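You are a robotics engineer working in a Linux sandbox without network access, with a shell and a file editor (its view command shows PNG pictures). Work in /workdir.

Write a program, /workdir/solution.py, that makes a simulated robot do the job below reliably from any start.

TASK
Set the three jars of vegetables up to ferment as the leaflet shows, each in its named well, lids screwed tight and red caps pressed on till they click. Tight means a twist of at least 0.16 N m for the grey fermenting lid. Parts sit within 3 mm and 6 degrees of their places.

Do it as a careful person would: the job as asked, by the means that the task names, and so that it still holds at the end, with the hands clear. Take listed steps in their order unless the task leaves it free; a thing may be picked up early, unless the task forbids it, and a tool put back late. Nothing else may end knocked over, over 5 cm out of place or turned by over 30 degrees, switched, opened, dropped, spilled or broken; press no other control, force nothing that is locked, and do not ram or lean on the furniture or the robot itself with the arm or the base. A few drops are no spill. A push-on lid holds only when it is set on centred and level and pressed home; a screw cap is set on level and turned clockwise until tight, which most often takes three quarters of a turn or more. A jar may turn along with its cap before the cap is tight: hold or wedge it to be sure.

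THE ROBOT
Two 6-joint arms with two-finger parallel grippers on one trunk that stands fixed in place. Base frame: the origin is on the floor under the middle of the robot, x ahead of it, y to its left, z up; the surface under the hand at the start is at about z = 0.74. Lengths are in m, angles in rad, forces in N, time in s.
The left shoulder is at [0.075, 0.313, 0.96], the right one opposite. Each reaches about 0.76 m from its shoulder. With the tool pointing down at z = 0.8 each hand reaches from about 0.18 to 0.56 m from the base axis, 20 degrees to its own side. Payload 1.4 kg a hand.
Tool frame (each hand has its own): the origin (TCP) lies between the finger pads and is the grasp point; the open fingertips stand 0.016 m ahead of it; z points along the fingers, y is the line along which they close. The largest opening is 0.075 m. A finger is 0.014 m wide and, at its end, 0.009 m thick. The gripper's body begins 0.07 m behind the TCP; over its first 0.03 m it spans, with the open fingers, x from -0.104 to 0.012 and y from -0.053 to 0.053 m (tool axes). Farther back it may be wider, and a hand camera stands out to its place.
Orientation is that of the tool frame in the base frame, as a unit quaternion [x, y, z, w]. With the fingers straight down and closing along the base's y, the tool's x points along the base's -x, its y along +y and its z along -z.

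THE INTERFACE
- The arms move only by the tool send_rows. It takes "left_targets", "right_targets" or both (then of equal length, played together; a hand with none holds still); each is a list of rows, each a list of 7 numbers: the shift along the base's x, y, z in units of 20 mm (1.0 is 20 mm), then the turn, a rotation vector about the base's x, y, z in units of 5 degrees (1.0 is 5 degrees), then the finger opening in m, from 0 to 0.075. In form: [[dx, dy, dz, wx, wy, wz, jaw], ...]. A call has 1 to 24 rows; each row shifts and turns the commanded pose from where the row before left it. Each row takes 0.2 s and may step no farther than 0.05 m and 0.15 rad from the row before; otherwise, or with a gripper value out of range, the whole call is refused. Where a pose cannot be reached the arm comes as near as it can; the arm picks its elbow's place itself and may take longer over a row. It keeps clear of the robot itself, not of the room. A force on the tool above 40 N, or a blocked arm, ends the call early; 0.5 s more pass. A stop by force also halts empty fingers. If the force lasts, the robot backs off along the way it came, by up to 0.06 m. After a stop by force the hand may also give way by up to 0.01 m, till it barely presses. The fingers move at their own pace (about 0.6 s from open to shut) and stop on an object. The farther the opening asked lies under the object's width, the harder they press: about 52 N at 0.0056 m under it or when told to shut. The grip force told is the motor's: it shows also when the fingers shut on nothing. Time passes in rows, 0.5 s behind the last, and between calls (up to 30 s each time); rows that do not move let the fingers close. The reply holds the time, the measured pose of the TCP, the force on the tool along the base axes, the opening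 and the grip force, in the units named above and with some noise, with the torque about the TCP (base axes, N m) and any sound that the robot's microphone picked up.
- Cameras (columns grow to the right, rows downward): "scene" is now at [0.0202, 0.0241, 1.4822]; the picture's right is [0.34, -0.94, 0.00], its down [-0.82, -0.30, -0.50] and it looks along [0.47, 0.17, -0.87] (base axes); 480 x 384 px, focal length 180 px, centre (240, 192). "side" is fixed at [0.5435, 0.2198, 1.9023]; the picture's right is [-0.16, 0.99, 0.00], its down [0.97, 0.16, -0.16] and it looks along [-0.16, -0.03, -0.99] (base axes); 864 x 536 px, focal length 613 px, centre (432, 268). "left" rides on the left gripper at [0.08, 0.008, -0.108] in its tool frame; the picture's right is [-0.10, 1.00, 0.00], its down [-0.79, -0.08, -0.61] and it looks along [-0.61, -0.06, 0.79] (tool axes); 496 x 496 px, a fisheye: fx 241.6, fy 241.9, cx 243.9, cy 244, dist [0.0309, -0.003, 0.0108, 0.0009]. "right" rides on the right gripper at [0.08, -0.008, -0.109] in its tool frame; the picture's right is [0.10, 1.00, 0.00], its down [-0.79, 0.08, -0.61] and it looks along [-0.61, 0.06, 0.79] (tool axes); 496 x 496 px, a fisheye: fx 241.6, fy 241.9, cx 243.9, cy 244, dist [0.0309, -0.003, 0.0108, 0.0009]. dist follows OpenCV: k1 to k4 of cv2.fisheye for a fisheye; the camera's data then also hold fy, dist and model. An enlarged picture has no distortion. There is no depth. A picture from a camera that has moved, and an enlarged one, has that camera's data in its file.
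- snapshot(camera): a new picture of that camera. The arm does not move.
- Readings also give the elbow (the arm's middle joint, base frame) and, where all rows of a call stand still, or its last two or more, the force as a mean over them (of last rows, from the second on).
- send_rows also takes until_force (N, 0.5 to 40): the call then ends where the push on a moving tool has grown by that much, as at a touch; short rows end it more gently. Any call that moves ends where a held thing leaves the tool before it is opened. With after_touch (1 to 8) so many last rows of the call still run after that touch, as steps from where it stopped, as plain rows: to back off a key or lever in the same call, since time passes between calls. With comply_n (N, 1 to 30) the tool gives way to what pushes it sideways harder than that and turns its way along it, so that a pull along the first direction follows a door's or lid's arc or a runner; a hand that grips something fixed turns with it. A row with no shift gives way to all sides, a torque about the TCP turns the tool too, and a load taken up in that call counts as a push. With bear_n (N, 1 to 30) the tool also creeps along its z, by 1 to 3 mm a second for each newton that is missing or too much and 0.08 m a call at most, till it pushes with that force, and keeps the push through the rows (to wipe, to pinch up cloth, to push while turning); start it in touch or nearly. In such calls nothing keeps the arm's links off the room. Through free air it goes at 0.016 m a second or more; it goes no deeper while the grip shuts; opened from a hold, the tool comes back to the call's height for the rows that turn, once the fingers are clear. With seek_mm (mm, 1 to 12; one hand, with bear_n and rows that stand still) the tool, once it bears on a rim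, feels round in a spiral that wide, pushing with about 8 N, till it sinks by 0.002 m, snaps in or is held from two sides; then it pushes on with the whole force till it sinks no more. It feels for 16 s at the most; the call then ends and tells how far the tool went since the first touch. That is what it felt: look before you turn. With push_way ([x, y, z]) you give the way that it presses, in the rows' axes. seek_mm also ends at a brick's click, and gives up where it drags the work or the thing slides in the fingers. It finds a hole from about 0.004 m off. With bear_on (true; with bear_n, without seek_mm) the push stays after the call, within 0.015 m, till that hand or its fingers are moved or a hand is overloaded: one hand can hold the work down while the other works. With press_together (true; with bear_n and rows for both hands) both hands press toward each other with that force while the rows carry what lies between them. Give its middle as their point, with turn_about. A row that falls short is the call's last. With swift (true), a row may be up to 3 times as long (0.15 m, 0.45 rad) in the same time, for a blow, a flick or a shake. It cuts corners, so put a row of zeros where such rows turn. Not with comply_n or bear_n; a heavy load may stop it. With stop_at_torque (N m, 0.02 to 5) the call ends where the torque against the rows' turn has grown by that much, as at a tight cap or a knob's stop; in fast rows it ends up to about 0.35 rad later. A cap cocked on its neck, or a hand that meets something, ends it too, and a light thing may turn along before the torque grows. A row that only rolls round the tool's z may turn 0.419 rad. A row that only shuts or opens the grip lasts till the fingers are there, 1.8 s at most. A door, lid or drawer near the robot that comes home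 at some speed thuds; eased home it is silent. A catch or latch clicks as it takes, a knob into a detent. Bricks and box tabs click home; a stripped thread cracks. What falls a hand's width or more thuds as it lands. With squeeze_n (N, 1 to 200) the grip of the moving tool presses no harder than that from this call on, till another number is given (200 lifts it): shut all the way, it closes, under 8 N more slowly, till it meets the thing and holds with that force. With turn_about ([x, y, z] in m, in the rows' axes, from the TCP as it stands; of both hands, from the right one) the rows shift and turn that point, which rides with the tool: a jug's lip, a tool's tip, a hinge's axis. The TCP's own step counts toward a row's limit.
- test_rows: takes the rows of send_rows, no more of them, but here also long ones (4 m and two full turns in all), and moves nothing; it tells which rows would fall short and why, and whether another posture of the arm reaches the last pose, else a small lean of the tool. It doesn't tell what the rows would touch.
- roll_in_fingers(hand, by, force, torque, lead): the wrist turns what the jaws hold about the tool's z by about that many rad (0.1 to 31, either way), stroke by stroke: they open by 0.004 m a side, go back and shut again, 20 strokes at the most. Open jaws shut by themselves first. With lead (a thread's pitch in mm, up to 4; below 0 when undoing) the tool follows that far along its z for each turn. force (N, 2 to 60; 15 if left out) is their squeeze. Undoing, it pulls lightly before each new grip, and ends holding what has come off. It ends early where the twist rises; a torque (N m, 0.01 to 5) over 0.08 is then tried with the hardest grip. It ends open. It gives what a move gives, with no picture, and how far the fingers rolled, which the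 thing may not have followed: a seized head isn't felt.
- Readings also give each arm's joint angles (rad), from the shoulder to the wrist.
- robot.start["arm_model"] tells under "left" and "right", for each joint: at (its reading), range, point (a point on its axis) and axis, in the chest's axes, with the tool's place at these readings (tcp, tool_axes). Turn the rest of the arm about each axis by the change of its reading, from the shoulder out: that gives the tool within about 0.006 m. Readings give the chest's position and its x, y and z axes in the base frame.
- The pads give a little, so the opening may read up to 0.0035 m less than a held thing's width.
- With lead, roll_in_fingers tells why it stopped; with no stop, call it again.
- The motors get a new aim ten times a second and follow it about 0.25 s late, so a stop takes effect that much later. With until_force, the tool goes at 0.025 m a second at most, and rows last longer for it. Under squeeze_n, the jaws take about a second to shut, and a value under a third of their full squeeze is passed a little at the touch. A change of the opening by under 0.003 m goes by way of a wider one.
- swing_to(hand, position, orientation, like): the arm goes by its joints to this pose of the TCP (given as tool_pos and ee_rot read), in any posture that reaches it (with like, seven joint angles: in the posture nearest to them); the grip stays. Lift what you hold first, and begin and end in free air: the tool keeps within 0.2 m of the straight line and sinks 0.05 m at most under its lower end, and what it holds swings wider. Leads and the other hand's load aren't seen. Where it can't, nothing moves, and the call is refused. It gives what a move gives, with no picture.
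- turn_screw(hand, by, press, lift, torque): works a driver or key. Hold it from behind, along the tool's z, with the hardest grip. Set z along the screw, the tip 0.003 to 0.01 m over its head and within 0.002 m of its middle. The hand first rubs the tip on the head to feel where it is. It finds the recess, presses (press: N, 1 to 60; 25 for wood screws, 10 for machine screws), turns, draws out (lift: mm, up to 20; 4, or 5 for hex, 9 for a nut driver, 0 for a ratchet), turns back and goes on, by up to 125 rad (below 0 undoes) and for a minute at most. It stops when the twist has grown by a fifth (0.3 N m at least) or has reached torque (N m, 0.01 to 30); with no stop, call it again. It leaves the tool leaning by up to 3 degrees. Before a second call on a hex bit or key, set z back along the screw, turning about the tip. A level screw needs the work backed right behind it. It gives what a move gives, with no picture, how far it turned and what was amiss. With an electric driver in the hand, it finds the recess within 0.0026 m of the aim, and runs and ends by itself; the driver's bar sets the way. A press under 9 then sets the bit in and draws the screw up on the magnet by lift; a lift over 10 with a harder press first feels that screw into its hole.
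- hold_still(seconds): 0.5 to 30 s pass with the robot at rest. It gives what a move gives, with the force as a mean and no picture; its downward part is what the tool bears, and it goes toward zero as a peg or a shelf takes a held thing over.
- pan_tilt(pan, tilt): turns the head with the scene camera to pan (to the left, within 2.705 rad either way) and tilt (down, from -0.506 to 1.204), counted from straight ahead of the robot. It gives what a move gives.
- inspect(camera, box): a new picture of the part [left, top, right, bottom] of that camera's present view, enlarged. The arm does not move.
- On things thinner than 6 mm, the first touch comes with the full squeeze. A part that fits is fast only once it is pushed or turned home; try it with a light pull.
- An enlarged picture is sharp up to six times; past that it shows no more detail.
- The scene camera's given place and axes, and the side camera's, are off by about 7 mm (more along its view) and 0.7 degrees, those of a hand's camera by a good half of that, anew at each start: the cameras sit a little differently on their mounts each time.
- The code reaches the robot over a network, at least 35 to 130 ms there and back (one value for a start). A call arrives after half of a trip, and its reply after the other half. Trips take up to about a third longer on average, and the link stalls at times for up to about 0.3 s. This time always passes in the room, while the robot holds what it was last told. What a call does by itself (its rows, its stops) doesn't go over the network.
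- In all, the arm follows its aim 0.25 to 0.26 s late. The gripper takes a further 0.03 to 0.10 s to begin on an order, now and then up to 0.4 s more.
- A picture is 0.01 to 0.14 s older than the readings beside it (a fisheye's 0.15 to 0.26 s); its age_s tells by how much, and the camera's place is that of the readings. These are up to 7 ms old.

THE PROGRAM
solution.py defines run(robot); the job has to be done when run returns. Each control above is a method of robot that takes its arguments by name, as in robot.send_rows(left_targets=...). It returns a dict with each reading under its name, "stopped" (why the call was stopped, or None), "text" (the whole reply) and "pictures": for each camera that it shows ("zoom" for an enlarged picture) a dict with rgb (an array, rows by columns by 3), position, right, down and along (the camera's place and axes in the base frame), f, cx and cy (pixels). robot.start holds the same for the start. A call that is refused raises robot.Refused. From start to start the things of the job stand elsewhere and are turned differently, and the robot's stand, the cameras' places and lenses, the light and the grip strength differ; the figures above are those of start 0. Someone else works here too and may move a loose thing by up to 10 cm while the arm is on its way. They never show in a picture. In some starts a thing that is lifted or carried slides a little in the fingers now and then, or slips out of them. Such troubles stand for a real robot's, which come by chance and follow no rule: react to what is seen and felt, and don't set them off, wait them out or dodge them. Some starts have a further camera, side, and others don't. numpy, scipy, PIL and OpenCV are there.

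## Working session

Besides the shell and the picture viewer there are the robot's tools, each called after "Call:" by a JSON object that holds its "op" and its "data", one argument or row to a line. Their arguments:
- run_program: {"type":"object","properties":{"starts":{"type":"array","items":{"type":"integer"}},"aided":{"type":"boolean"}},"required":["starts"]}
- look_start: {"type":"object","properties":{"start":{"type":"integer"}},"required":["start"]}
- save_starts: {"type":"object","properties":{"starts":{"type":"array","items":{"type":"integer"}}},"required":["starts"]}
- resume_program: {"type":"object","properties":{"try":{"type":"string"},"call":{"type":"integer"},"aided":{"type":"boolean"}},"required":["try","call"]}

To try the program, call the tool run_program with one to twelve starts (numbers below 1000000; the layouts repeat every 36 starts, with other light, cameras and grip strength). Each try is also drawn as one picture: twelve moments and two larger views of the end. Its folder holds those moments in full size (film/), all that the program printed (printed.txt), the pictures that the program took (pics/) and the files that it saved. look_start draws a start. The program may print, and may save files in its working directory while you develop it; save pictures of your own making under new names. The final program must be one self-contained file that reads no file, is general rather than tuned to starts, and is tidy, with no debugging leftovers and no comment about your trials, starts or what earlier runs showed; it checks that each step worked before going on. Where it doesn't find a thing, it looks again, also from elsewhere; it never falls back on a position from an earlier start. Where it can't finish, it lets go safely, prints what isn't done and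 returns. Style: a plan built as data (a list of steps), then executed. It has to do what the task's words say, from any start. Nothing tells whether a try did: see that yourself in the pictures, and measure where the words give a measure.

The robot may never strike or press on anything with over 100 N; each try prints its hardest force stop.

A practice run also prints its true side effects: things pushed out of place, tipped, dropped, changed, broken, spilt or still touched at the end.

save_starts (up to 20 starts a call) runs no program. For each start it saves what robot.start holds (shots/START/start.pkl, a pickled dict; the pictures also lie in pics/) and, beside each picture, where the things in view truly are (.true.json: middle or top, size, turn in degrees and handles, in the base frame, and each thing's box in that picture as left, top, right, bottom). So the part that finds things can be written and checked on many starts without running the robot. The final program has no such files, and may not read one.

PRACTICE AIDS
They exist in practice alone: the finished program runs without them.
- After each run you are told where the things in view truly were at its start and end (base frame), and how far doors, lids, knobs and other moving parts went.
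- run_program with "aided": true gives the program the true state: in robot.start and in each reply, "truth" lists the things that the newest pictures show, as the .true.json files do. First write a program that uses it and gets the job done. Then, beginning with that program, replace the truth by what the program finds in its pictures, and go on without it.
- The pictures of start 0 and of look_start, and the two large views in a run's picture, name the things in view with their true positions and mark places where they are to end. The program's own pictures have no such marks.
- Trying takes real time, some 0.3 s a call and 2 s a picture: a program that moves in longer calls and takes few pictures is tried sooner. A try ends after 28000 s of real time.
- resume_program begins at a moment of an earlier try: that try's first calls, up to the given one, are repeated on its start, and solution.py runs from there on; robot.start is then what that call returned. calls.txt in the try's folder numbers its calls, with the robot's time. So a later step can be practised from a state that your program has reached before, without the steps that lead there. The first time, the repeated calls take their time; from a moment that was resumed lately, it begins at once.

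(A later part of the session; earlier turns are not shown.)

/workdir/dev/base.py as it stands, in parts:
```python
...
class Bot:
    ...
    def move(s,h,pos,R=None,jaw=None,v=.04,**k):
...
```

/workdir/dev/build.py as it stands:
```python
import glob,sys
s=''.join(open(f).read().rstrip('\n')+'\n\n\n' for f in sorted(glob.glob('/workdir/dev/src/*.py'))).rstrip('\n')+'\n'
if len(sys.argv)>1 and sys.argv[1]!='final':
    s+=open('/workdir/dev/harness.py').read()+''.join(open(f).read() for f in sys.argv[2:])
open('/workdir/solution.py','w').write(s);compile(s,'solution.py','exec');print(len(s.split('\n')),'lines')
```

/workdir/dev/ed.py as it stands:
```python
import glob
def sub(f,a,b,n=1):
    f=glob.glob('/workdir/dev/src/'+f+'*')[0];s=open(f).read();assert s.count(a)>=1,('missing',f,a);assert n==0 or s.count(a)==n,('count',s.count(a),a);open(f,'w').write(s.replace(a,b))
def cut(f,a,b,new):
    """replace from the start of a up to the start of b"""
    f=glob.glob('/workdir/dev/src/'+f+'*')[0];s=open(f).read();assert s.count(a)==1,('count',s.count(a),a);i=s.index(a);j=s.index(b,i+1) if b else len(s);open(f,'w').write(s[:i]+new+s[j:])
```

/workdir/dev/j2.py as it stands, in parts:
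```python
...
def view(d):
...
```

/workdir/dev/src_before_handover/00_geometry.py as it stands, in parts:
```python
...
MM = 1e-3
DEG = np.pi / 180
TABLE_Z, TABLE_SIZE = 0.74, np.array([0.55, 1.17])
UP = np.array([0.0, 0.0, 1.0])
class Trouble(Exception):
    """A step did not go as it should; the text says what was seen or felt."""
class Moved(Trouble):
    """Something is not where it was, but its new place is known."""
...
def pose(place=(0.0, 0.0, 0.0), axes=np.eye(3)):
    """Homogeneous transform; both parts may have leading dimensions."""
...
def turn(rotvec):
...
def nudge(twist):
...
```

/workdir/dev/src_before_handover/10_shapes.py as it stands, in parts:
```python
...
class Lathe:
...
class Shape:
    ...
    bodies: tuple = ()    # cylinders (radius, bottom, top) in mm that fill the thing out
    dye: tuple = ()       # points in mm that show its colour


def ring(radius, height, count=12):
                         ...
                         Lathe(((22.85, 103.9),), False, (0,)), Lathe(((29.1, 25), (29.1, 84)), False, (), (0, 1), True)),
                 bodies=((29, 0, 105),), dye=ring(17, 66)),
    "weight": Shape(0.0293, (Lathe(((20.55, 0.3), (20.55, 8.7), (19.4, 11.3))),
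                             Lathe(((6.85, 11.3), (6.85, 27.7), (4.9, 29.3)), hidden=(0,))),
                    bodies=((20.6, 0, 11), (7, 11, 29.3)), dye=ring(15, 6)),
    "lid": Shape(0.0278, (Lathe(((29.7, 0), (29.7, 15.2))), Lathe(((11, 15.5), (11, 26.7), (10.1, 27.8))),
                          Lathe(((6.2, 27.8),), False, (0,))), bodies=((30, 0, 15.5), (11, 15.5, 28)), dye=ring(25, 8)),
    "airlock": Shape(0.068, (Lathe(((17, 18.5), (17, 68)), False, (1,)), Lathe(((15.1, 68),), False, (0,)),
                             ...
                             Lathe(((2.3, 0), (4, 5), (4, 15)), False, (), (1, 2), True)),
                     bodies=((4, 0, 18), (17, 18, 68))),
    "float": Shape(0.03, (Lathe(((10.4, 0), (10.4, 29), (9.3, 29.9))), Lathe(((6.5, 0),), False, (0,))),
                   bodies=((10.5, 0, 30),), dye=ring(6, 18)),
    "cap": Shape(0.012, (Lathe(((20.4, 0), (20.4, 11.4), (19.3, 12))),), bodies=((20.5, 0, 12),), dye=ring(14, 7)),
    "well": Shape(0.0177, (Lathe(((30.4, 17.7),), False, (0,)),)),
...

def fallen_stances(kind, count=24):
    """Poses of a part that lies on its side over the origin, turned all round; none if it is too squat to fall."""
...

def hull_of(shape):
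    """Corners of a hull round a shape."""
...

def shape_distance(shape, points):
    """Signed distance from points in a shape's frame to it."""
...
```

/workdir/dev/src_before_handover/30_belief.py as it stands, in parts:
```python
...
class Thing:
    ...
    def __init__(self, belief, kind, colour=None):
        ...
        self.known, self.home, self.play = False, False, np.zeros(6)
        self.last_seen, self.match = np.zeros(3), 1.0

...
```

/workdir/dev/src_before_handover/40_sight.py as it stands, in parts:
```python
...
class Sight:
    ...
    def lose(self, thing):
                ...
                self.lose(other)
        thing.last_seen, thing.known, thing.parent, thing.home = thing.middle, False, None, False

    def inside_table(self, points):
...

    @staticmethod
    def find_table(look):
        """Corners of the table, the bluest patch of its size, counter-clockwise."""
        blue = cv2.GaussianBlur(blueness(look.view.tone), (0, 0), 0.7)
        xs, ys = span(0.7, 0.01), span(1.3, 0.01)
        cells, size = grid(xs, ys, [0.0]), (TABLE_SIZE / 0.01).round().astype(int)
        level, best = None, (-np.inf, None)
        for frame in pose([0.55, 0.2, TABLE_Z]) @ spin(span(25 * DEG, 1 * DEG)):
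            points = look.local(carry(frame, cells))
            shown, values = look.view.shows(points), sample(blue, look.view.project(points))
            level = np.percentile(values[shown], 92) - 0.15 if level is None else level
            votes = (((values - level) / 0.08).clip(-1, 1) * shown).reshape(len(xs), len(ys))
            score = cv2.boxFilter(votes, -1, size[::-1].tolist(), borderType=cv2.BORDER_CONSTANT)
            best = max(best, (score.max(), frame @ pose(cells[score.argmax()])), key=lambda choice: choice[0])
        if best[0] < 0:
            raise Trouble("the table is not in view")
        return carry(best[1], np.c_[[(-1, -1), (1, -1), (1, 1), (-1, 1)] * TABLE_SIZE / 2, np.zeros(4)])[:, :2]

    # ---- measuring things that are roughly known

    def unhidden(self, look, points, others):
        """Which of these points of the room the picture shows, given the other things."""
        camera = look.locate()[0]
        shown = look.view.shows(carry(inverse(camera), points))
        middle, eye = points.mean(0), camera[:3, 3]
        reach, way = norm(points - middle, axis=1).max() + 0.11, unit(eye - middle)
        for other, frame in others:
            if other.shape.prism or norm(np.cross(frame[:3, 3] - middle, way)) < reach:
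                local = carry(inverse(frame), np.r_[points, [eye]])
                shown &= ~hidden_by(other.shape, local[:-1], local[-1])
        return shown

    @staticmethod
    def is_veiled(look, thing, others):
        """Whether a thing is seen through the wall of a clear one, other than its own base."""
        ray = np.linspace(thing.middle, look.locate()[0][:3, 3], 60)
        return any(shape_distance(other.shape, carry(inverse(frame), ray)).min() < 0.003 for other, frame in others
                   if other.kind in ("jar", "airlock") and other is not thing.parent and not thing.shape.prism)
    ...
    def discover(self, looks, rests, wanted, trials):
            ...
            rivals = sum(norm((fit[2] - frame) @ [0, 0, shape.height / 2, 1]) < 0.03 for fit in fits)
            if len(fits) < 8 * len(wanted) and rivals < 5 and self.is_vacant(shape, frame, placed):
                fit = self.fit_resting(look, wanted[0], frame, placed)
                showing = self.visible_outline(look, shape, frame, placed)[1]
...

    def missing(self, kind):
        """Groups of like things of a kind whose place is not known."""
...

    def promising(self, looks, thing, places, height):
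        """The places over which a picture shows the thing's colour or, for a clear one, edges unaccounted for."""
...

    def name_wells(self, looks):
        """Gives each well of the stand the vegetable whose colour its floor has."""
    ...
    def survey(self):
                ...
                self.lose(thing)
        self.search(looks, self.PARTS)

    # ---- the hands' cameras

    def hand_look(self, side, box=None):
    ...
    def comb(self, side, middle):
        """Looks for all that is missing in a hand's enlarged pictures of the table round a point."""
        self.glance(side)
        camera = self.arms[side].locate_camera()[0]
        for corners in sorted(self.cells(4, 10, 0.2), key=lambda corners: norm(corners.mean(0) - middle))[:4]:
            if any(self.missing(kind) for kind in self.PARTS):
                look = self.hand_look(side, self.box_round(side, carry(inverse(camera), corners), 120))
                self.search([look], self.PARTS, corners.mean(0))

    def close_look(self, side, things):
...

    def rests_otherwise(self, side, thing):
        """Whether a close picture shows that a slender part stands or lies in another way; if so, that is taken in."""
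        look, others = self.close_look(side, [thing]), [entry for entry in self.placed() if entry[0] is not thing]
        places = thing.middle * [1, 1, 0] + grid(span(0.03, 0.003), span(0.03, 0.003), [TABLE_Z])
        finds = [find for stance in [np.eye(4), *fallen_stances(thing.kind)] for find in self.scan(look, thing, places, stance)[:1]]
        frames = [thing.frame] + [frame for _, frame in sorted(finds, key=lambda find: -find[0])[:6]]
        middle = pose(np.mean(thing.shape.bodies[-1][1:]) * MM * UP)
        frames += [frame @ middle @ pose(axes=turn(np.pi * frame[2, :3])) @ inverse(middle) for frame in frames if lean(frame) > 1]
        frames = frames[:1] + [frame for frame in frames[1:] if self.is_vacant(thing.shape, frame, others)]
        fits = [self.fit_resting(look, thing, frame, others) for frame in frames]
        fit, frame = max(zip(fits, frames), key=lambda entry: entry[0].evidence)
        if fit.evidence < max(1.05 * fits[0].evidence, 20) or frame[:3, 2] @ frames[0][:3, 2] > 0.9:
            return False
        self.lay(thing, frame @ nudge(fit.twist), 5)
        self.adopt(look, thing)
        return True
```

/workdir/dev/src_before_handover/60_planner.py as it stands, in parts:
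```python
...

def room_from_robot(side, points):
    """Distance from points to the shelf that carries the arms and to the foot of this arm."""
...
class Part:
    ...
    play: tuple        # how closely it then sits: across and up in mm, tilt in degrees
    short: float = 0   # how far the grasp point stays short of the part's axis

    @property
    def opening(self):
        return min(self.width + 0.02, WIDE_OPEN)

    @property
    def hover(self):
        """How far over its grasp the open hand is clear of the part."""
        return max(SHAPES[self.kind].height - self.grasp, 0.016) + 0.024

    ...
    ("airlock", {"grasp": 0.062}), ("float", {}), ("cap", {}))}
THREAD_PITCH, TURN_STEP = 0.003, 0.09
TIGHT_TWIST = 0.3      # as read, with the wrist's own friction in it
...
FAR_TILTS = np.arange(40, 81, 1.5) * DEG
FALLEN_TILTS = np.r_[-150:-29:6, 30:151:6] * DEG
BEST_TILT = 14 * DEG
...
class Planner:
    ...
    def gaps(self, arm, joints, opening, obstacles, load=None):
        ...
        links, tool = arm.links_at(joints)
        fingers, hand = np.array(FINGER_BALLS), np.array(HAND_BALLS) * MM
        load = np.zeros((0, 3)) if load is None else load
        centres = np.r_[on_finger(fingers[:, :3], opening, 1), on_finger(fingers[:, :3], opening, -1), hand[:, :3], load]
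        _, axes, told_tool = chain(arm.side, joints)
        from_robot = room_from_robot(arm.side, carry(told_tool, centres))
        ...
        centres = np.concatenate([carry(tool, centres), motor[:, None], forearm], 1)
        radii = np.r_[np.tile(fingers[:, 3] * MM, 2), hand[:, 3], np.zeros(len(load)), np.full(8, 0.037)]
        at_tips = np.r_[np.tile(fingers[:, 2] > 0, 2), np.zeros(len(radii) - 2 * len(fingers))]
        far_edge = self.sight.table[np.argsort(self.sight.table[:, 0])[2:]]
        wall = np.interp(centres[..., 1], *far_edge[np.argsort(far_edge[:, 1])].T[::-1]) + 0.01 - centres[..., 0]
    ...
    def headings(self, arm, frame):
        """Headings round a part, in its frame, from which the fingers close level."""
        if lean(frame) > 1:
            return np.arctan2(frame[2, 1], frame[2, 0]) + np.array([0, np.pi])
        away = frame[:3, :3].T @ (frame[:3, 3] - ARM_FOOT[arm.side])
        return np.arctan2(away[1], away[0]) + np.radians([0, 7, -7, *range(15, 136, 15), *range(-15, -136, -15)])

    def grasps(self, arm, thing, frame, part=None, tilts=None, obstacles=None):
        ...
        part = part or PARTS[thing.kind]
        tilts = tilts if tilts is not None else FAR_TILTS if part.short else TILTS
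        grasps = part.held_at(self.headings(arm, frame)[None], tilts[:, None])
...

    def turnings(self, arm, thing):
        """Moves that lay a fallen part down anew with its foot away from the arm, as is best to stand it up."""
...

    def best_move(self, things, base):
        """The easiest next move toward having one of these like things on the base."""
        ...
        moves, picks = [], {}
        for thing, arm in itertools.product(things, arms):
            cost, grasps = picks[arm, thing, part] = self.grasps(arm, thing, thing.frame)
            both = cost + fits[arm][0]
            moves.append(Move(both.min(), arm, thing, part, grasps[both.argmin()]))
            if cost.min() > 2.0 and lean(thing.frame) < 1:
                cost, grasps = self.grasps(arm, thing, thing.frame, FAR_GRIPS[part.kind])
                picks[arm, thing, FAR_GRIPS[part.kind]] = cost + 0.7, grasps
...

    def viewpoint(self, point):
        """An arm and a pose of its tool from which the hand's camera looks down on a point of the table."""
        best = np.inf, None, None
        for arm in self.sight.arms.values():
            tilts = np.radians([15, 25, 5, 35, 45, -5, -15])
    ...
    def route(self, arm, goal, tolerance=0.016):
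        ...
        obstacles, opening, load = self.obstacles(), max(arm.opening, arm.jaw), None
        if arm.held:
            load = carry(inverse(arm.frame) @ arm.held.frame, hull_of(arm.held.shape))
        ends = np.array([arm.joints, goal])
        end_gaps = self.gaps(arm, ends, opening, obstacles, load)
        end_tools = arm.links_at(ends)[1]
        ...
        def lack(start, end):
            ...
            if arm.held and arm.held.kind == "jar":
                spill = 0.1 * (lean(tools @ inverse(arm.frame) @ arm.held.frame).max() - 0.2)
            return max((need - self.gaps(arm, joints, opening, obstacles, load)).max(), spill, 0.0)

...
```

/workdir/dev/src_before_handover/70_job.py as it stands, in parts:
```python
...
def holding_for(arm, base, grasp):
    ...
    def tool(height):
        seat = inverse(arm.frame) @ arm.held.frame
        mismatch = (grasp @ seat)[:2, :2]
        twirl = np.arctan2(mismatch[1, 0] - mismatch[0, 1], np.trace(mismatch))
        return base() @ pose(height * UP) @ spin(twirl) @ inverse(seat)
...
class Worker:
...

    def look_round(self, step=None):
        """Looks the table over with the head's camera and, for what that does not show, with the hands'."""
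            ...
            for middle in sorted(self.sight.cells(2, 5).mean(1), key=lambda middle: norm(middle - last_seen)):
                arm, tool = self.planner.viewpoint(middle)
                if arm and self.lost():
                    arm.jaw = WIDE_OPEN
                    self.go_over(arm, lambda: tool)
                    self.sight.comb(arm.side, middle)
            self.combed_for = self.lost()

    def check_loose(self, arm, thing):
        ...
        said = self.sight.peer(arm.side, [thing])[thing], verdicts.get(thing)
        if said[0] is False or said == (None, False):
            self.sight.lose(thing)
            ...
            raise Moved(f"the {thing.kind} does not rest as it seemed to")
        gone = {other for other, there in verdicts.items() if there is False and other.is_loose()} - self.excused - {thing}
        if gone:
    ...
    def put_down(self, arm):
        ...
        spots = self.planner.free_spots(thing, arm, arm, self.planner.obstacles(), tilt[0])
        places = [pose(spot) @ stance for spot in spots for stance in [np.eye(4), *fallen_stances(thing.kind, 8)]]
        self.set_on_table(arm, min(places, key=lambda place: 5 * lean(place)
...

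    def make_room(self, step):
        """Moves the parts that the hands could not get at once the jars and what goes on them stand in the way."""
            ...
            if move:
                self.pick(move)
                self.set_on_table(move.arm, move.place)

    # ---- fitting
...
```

View /workdir/dev/m.png

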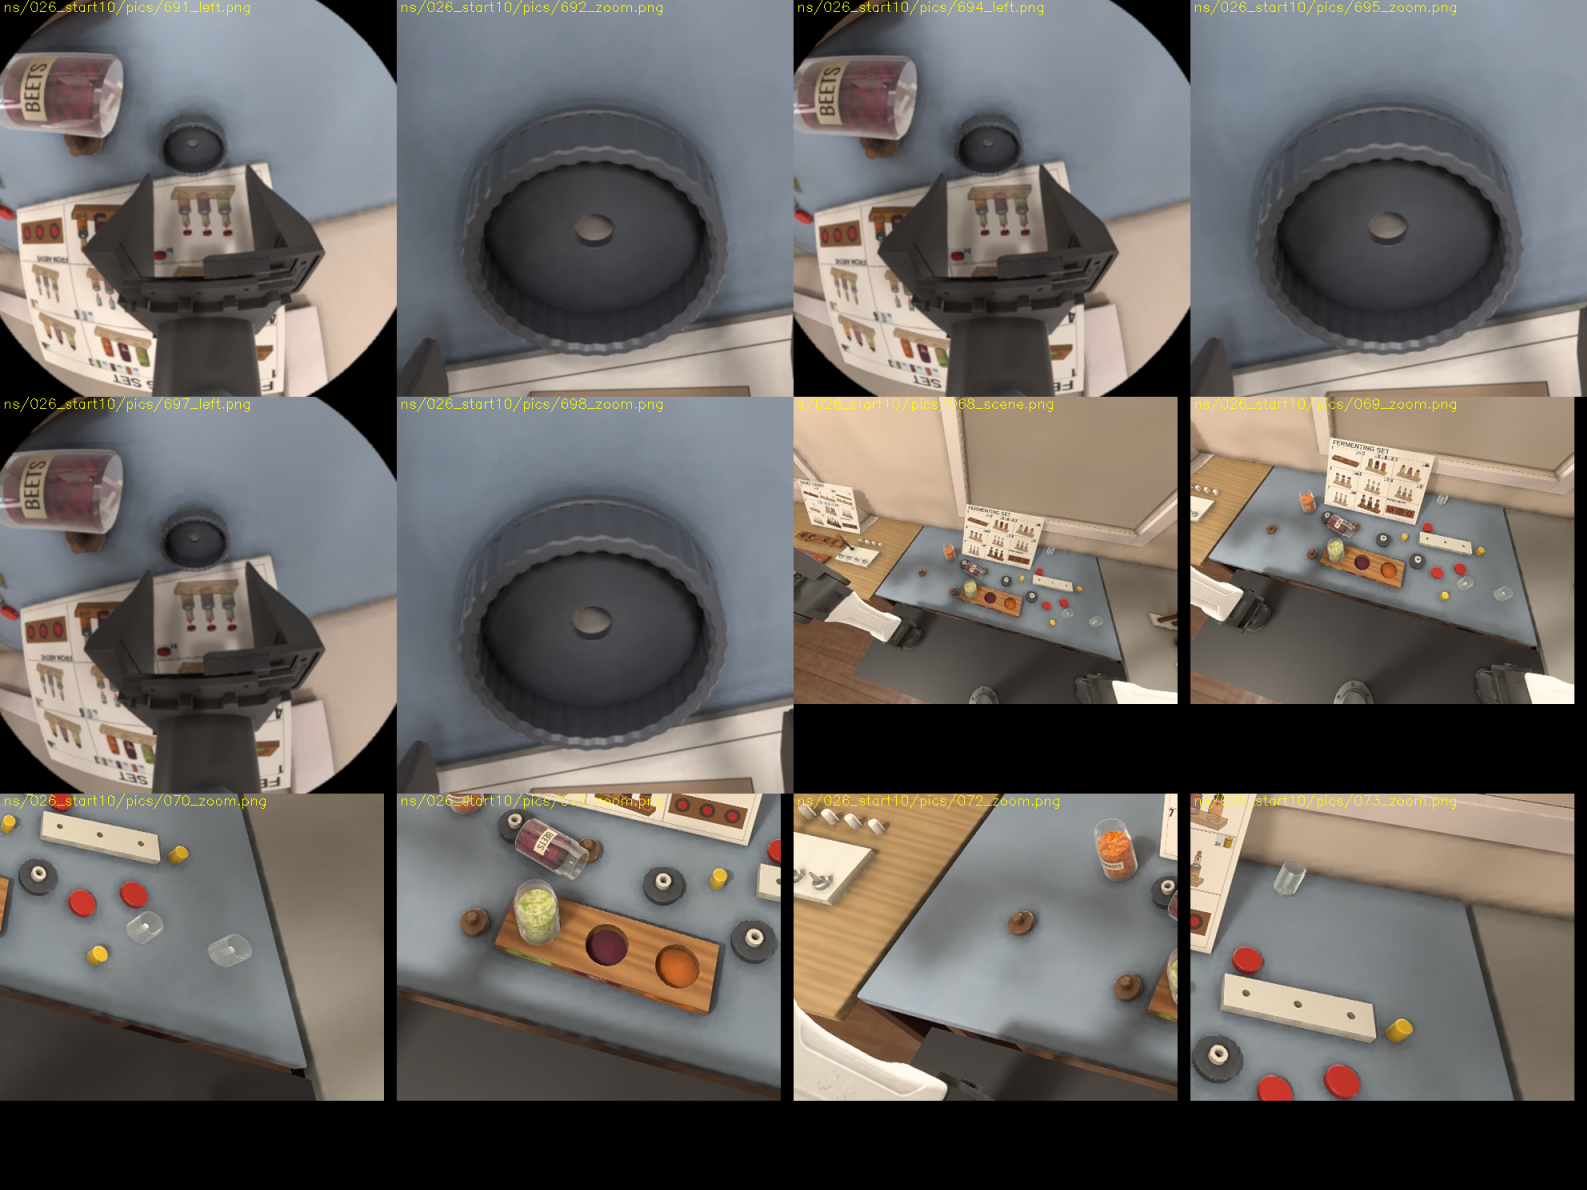

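```bash
cd /workdir/dev && cat > e9.py <<'E'
from ed import *
# ---- shapes
sub('10','''    dye: tuple = ()       # points in mm that show its colour
''','''    dye: tuple = ()       # points in mm that show its colour
    falls: tuple = ()     # degrees by which it may lean once it has fallen
''')
sub('10','bodies=((29, 0, 105),), dye=ring(17, 66)),','bodies=((29, 0, 105),), dye=ring(17, 66), falls=(90,)),')
sub('10','dye=ring(15, 6)),','dye=ring(15, 6), falls=(127, 180)),')
sub('10','''Lathe(((6.2, 27.8),), False, (0,))), bodies=((30, 0, 15.5), (11, 15.5, 28)), dye=ring(25, 8)),''',
'''Lathe(((6.2, 27.8),), False, (0,)), Lathe(((26, 0),), False, (0,))),
                 bodies=((30, 0, 15.5), (11, 15.5, 28)), dye=ring(25, 8), falls=(90, 148, 180)),''')
sub('10','bodies=((4, 0, 18), (17, 18, 68))),','bodies=((4, 0, 18), (17, 18, 68)), falls=(90, 180)),')
sub('10','dye=ring(6, 18)),','dye=ring(6, 18), falls=(90, 180)),')
sub('10','''(Lathe(((20.4, 0), (20.4, 11.4), (19.3, 12))),), bodies=((20.5, 0, 12),), dye=ring(14, 7)),''',
'''(Lathe(((20.4, 0), (20.4, 11.4), (19.3, 12))), Lathe(((17.6, 0),), False, (0,))),
                 bodies=((20.5, 0, 12),), dye=ring(14, 7), falls=(90, 180)),''')
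cut('10','def fallen_stances','def hull_of','')
sub('10','def shape_distance','''def stances(shape, angles, count=24):
    """Poses of a part that rests over the origin, leaning by each of these degrees toward all sides."""
    found = []
    for angle in angles:
        tipped = pose(axes=turn([0, angle * DEG, 0])) @ pose(-shape.height / 2 * UP)
        resting = raised(tipped, -carry(tipped, hull_of(shape))[:, 2].min())
        found += list(spin(np.arange(count if angle % 180 else 1) * 2 * np.pi / count) @ resting)
    return found


def shape_distance''')
sub('30','self.last_seen, self.match = np.zeros(3), 1.0','self.last_seen, self.match, self.strayed = np.zeros(3), 1.0, False')
# ---- sight
sub('40','''        thing.last_seen, thing.known, thing.parent, thing.home = thing.middle, False, None, False
''','''        thing.last_seen, thing.known, thing.parent, thing.home, thing.strayed = thing.middle, False, None, False, True
''')
sub('40','''            if len(fits) < 8 * len(wanted) and rivals < 5 and self.is_vacant(shape, frame, placed):
''','''            if (len(fits) < 8 * len(wanted) and rivals < 5 and self.is_vacant(shape, frame, placed)
                    and not self.is_mirage(shape, frame)):
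''')
sub('40','''    def missing(self, kind):''','''    def is_mirage(self, shape, frame):
        """Whether a close look has already shown that no such thing rests so."""
        return any(other is shape and norm((frame - at) @ [0, 0, shape.height / 2, 1]) < 0.02 and frame[:3, 2] @ at[:3, 2] > 0.7
                   for other, at in self.mirages)

    def missing(self, kind):''')
cut('40','    def promising','    def name_wells','''    @staticmethod
    def promising(looks, thing, places, stance):
        """The places over which a picture shows the thing's colour or, for a clear one, edges unaccounted for."""
        shape = thing.shape
        height = carry(stance, np.mean(shape.dye, 0) * MM if shape.dye else 0.65 * shape.height * UP)[2]
        points, keep = places + height * UP, np.zeros(len(places), bool)
        for look in looks:
            local = look.local(points)
            if shape.dye:
                aside = shape.bodies[0][0] * 0.7 * MM * np.array(ring(1, 0, 3))
                likely = look.likeness(thing.colour, points[:, None] + aside).mean(1) > 0.15
            else:
                blur = 7 * MM * look.view.focal[0] / np.median(local[:, 2].clip(0.1))
                likely = sample(cv2.GaussianBlur(norm(look.view.lines, axis=2), (0, 0), blur), look.view.project(local)) > 0.17
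            keep |= likely & look.view.shows(local)
        return places[keep]

    def search(self, looks, kinds, fallen=False):
        """Finds what is missing of these kinds in these pictures; if asked, also what has fallen over."""
        for wanted in [group for kind in kinds for group in self.missing(kind)]:
            thing, shape = wanted[0], wanted[0].shape
            rests = looks if shape.dye else [self.unexplained(look) for look in looks]
            places = self.table_points(0.008 if shape.prism else 0.0035)
            if shape.prism:
                foot = hull_of(shape)[hull_of(shape)[:, 2] == 0]
                trials = [(places[self.inside_table(places[:, None] + carry(stance, foot)).min(1) > -0.03], stance)
                          for stance in spin(span(0.7 if thing.kind == "leaflet" else np.pi / 2, 0.05))]
            else:
                trials, places = [], self.onto_furniture(places)
                for angle in (0, *shape.falls * fallen):
                    ways = stances(shape, [angle])
                    likely = self.promising(rests, thing, places[::2 if len(ways) > 1 else 1], ways[0])
                    trials += [(likely, stance) for stance in ways]
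            self.discover(looks, rests, wanted, trials)

''')
sub('40','''        self.search(looks, self.PARTS)

''','''        self.search(looks, self.PARTS)
        self.search(looks, {thing.kind for thing in self.things if thing.strayed and thing.shape.dye}, fallen=True)

''')
sub('40','''        self.glance(side)
        camera = self.arms[side].locate_camera()[0]
''','''        whole = self.glance(side)[0]
        camera = self.arms[side].locate_camera()[0]
''')
sub('40','''                self.search([look], self.PARTS, corners.mean(0))
''','''                self.search([look], self.PARTS, fallen=True)
        self.search([whole], ["jar"], fallen=True)
''')
cut('40','    def rests_otherwise',None,'''    def rests_otherwise(self, side, thing):
        """Whether a close picture shows that a part stands or lies in another way; if so, that is taken in."""
        look, others = self.close_look(side, [thing]), [entry for entry in self.placed() if entry[0] is not thing]
        places = self.onto_furniture(thing.middle * [1, 1, 0] + grid(span(0.03, 0.003), span(0.03, 0.003), [TABLE_Z]))
        frames, middle = [], pose(np.mean(thing.shape.bodies[-1][1:]) * MM * UP)
        for angle in (0, *thing.shape.falls):
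            finds = [find for stance in stances(thing.shape, [angle]) for find in self.scan(look, thing, places, stance)[:2]]
            frames += [frame for _, frame in sorted(finds, key=lambda find: -find[0])[:4]]
        frames += [frame @ middle @ pose(axes=turn(np.pi * frame[2, :3])) @ inverse(middle)
                   for frame in [thing.frame, *frames] if abs(frame[2, 2]) < 0.1]
        frames = [thing.frame] + [frame for frame in frames if self.is_vacant(thing.shape, frame, others)]
        fits = [self.fit_resting(look, thing, frame, others) for frame in frames]
        fit, frame = max(zip(fits, frames), key=lambda entry: entry[0].evidence)
        if fit.share < 0.6 or fit.evidence < max(1.05 * fits[0].evidence, 20) or frame[:3, 2] @ frames[0][:3, 2] > 0.9:
            return False
        self.lay(thing, frame @ nudge(fit.twist), 5)
        self.adopt(look, thing)
        return True
''')
# ---- planner
sub('60','''    short: float = 0   # how far the grasp point stays short of the part's axis

    @property
    def opening(self):
        return min(self.width + 0.02, WIDE_OPEN)
''','''    short: float = 0   # how far the grasp point stays short of the part's axis
    low: bool = False  # whether it is held by its foot, for the other hand to take it over

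    @property
    def opening(self):
        return min(self.width + (0.013 if self.low else 0.02), WIDE_OPEN)
''')
sub('60','return max(SHAPES[self.kind].height - self.grasp, 0.016) + 0.024','return np.clip(SHAPES[self.kind].height - self.grasp, 0.016, 0.031) + 0.024')
sub('60','THREAD_PITCH, TURN_STEP =','''LOW_GRIPS = {kind: replace(PARTS[kind], low=True, **grip) for kind, grip in (
    ("jar", {"grasp": 0.03}), ("weight", {"width": 0.041, "grasp": 0.005}), ("lid", {"grasp": 0.007}),
    ("airlock", {"grasp": 0.028}), ("float", {"grasp": 0.007}), ("cap", {"grasp": 0.0035}))}
HAND = Shape(0.0, bodies=((45, -30, 17), (112, -215, -30)))
STANDOFF = 0.09        # from where a hand reaches for what the other one holds
THREAD_PITCH, TURN_STEP =''')
sub('60','FALLEN_TILTS = np.r_[-150:-29:6, 30:151:6] * DEG','LOW_TILTS = np.r_[-175:-69:7, 70:176:7] * DEG')
sub('60','''def room_from_robot(''','''def hand_balls(opening):
    """Centres and radii of the balls that fill out a hand, in its tool frame."""
    fingers, rest = np.array(FINGER_BALLS), np.array(HAND_BALLS) * MM
    centres = np.r_[on_finger(fingers[:, :3], opening, 1), on_finger(fingers[:, :3], opening, -1), rest[:, :3]]
    return centres, np.r_[np.tile(fingers[:, 3] * MM, 2), rest[:, 3]]


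def room_from_robot(''')
sub('60','''        fingers, hand = np.array(FINGER_BALLS), np.array(HAND_BALLS) * MM
        load = np.zeros((0, 3)) if load is None else load
        centres = np.r_[on_finger(fingers[:, :3], opening, 1), on_finger(fingers[:, :3], opening, -1), hand[:, :3], load]
''','''        balls, sizes = hand_balls(opening)
        load = np.zeros((0, 3)) if load is None else load
        centres = np.r_[balls, load]
''')
sub('60','''        radii = np.r_[np.tile(fingers[:, 3] * MM, 2), hand[:, 3], np.zeros(len(load)), np.full(8, 0.037)]
        at_tips = np.r_[np.tile(fingers[:, 2] > 0, 2), np.zeros(len(radii) - 2 * len(fingers))]
''','''        radii = np.r_[sizes, np.zeros(len(load)), np.full(8, 0.037)]
        at_tips = np.r_[balls[:, 2] > 0, np.zeros(len(load) + 8)]
''')
sub('60','''        if lean(frame) > 1:
            return np.arctan2(frame[2, 1], frame[2, 0]) + np.array([0, np.pi])
        away = frame[:3, :3].T @ (frame[:3, 3] - ARM_FOOT[arm.side])
''','''        if abs(frame[2, 2]) < 0.94:
            return np.arctan2(frame[2, 1], frame[2, 0]) + np.array([0, np.pi])
        away = frame[:3, :3].T @ (frame[:3, 3] - ARM_FOOT[arm.side]) * frame[2, 2]
''')
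sub('60','else FAR_TILTS if part.short else TILTS','else FAR_TILTS if part.short else LOW_TILTS if part.low else TILTS')
cut('60','    def turnings','    def best_move','''    @staticmethod
    def takeovers(holding, part):
        """Grasps that take a part from a hand that holds it so, and what their closeness to that hand costs."""
        usual = PARTS[part.kind]
        grasps = usual.held_at(*grid(np.arange(0, 360, 30) * DEG, np.array([0, 15, 30]) * DEG).T)
        (held, radii), (coming, _) = hand_balls(part.opening), hand_balls(usual.opening)
        coming = carry(raised(grasps[:, None], np.array([0, 0.012, 0.03])), coming)
        gaps = (norm(coming[..., None, :] - carry(holding, held), axis=-1) - radii - radii[:, None]).min((1, 2, 3))
        return np.where(gaps > 2 * MM, 3 * (1 - gaps / 0.012).clip(0) ** 2, np.inf), grasps

    def meeting(self, giver, taker):
        """A pose in the air for the part that the giver holds, and the grasp with which the taker gets it there."""
        holding, obstacles = inverse(giver.held.frame) @ giver.frame, self.obstacles()
        closeness, grasps = self.takeovers(holding, giver.part)
        toward = np.sign(ARM_FOOT[taker.side][1]) * np.radians([60, 90, 120, 150])
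        heading, tilt, twirl = grid(toward, np.radians([30, 60, 90, 120]), np.arange(0, 360, 30) * DEG).T
        axes = spin(heading) @ pose(axes=turn(tilt[:, None] * [0, 1, 0])) @ spin(twirl)
        frames = (pose(grid([0.3, 0.38], [-0.1, 0, 0.1], [0.94, 1.0, 1.07]))[:, None] @ axes).reshape(-1, 4, 4)
        giving = joint_room(giver.joints_for(frames @ holding))
        frames, giving = frames[giving > 0.1], giving[giving > 0.1]
        ways = raised(grasps[:, None], np.array([0, STANDOFF]))
        room = np.minimum(joint_room(taker.joints_for(frames[:, None, None] @ ways)).min(-1), giving[:, None])
        which, way = np.unravel_index(np.argsort(closeness - 3 * room, axis=None)[:400], room.shape)
        cost = closeness[way] + self.costs(giver, frames[which] @ holding, np.array([-0.03, 0]), giver.part.opening, obstacles, 0.8)
        cost += self.costs(taker, frames[which, None] @ ways[way], np.array([-0.03, 0]), WIDE_OPEN, obstacles, 0.8).mean(1)
        if not np.isfinite(cost).any():
            raise Trouble(f"the hands cannot meet round the {giver.held.kind}")
        return frames[which[cost.argmin()]], grasps[way[cost.argmin()]]

    def rescue(self, arm, thing):
        """The move that takes a fallen part up by its foot, for the other hand to take it over."""
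        part = LOW_GRIPS[thing.kind]
        cost, grasps = self.grasps(arm, thing, thing.frame, part)
        cost += [self.takeovers(grasp, part)[0].min() if np.isfinite(able) else 0 for able, grasp in zip(cost, grasps)]
        return Move(cost.min() + 4, arm, thing, part, grasps[cost.argmin()])

''')
sub('60','''        for thing, arm in itertools.product(things, arms):
            cost, grasps = picks[arm, thing, part]''','''        for thing, arm in itertools.product(things, arms):
            if lean(thing.frame) > 1:
                moves.append(self.rescue(arm, thing))
            if lean(thing.frame) > 1.75:
                continue
            cost, grasps = picks[arm, thing, part]''')
sub('60','''        for thing, arm in itertools.product(things, arms):
            if lean(thing.frame) > 1 and min(move.cost for move in moves) > 6:
                moves += self.turnings(arm, thing)
''','')
sub('60','''        if arm.held:
            load = carry(inverse(arm.frame) @ arm.held.frame, hull_of(arm.held.shape))
        ends = np.array([arm.joints, goal])
''','''        for other in self.sight.arms.values():
            if other is not arm and not other.parked:
                obstacles += [(HAND, other.frame)] + ([(other.held.shape, other.held.frame)] if other.held else [])
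        if arm.held:
            load = carry(inverse(arm.frame) @ arm.held.frame, hull_of(arm.held.shape))
        ends = np.array([arm.joints, goal])
''')
sub('60','''                spill = 0.1 * (lean(tools @ inverse(arm.frame) @ arm.held.frame).max() - 0.2)
''','''                seat = inverse(arm.frame) @ arm.held.frame
                spill = 0.1 * (lean(tools @ seat).max() - lean(end_tools @ seat).max() - 0.2)
''')
# ---- job
cut('70','        if said[0] is False or said == (None, False):','        gone = {other','''        missed = said[0] is False or said == (None, False)
        if (missed or thing.strayed or thing.match < 0.7 or lean(thing.frame) > 1) and self.sight.rests_otherwise(arm.side, thing):
            raise Moved(f"the {thing.kind} does not rest as it seemed to")
        if missed:
            self.sight.mirages.append((thing.shape, thing.frame))
            self.sight.lose(thing)
            self.sight.search([look], [thing.kind], fallen=True)
            raise (Moved if thing.known else Trouble)(f"the {thing.kind} is not where it was")
''')
sub('70','[np.eye(4), *fallen_stances(thing.kind, 8)]]','stances(thing.shape, (0, *thing.shape.falls), 8)]')
sub('70','''    def make_room(self, step):''','''    def hand_over(self, move):
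        """Picks a fallen part up by its foot and lets the other hand take it by its top; gives that hand."""
        giver, thing, part = move.arm, move.thing, PARTS[move.thing.kind]
        taker = next(arm for arm in self.arms.values() if arm is not giver)
        if taker.side not in self.sight.aimed:
            self.look_at(self.sight.one("stand").middle, [taker])
        self.pick(move)
        giver.rise(0.04)
        frame, grasp = self.planner.meeting(giver, taker)
        giver.travel(self.planner.route(giver, giver.joints_for(frame @ inverse(thing.frame) @ giver.frame)))
        self.sight.peer(giver.side, [thing])

        def reaching(distance):
            return thing.frame @ raised(grasp, distance)

        taker.jaw = part.opening
        taker.travel(self.planner.route(taker, taker.joints_for(reaching(STANDOFF))))
        self.sight.glance(taker.side)
        try:
            for distance in (part.hover, 0.003, 0.0):
                if not self.sight.peer(taker.side, [thing])[thing] and distance:
                    raise Trouble(f"the {thing.kind} is not to be seen in the other hand")
                taker.glide(reaching(distance))
                taker.settle(reaching(distance), GRASP_POINT, 1.5 * MM)
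            self.take_up(taker, thing, part)
            self.let_go(giver, 0.02)
        finally:
            if not taker.held:
                taker.grip(part.opening)
            taker.glide(pose(STANDOFF * thing.frame[:3, 2]) @ taker.frame)
        return taker

    def make_room(self, step):''')
sub('70','''            self.pick(move)
            if move.place is None:
''','''            if move.part.low:
                self.put_down(self.hand_over(move))
                continue
            self.pick(move)
            if move.place is None:
''')
sub('70','''                arm, tool = self.planner.viewpoint(middle)
                if arm and self.lost():
                    arm.jaw = WIDE_OPEN
                    self.go_over(arm, lambda: tool)
                    self.sight.comb(arm.side, middle)
''','''                if self.lost():
                    self.look_at(middle, self.arms.values())
''')
sub('70','''    def look_round(self, step=None):''','''    def look_at(self, point, arms):
        """Looks the table over round a point, with the handiest of these hands."""
        arm, tool = self.planner.viewpoint(point, arms)
        if arm:
            arm.jaw = WIDE_OPEN
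            self.go_over(arm, lambda: tool)
            self.sight.comb(arm.side, point)

    def look_round(self, step=None):''')
sub('60','''    def viewpoint(self, point):
        """An arm and a pose of its tool from which the hand's camera looks down on a point of the table."""
        best = np.inf, None, None
        for arm in self.sight.arms.values():''','''    def viewpoint(self, point, arms):
        """One of these arms and a pose of its tool from which the hand's camera looks down on a point of the table."""
        best = np.inf, None, None
        for arm in arms:''')
E
python e9.py && python build.py dev && grep -n "fallen_stances\|FALLEN_TILTS" src/*; grep -n "mirages" src/*
```

```text
2452 lines
src/40_sight.py:51:        self.tones, self.table, self.aimed, self.mirages = {}, None, set(), []
src/40_sight.py:345:                   for other, at in self.mirages)
src/70_job.py:154:            self.sight.mirages.append((thing.shape, thing.frame))
src/70_job.py:428:                    self.combed_for, self.sight.mirages = set(), []
```

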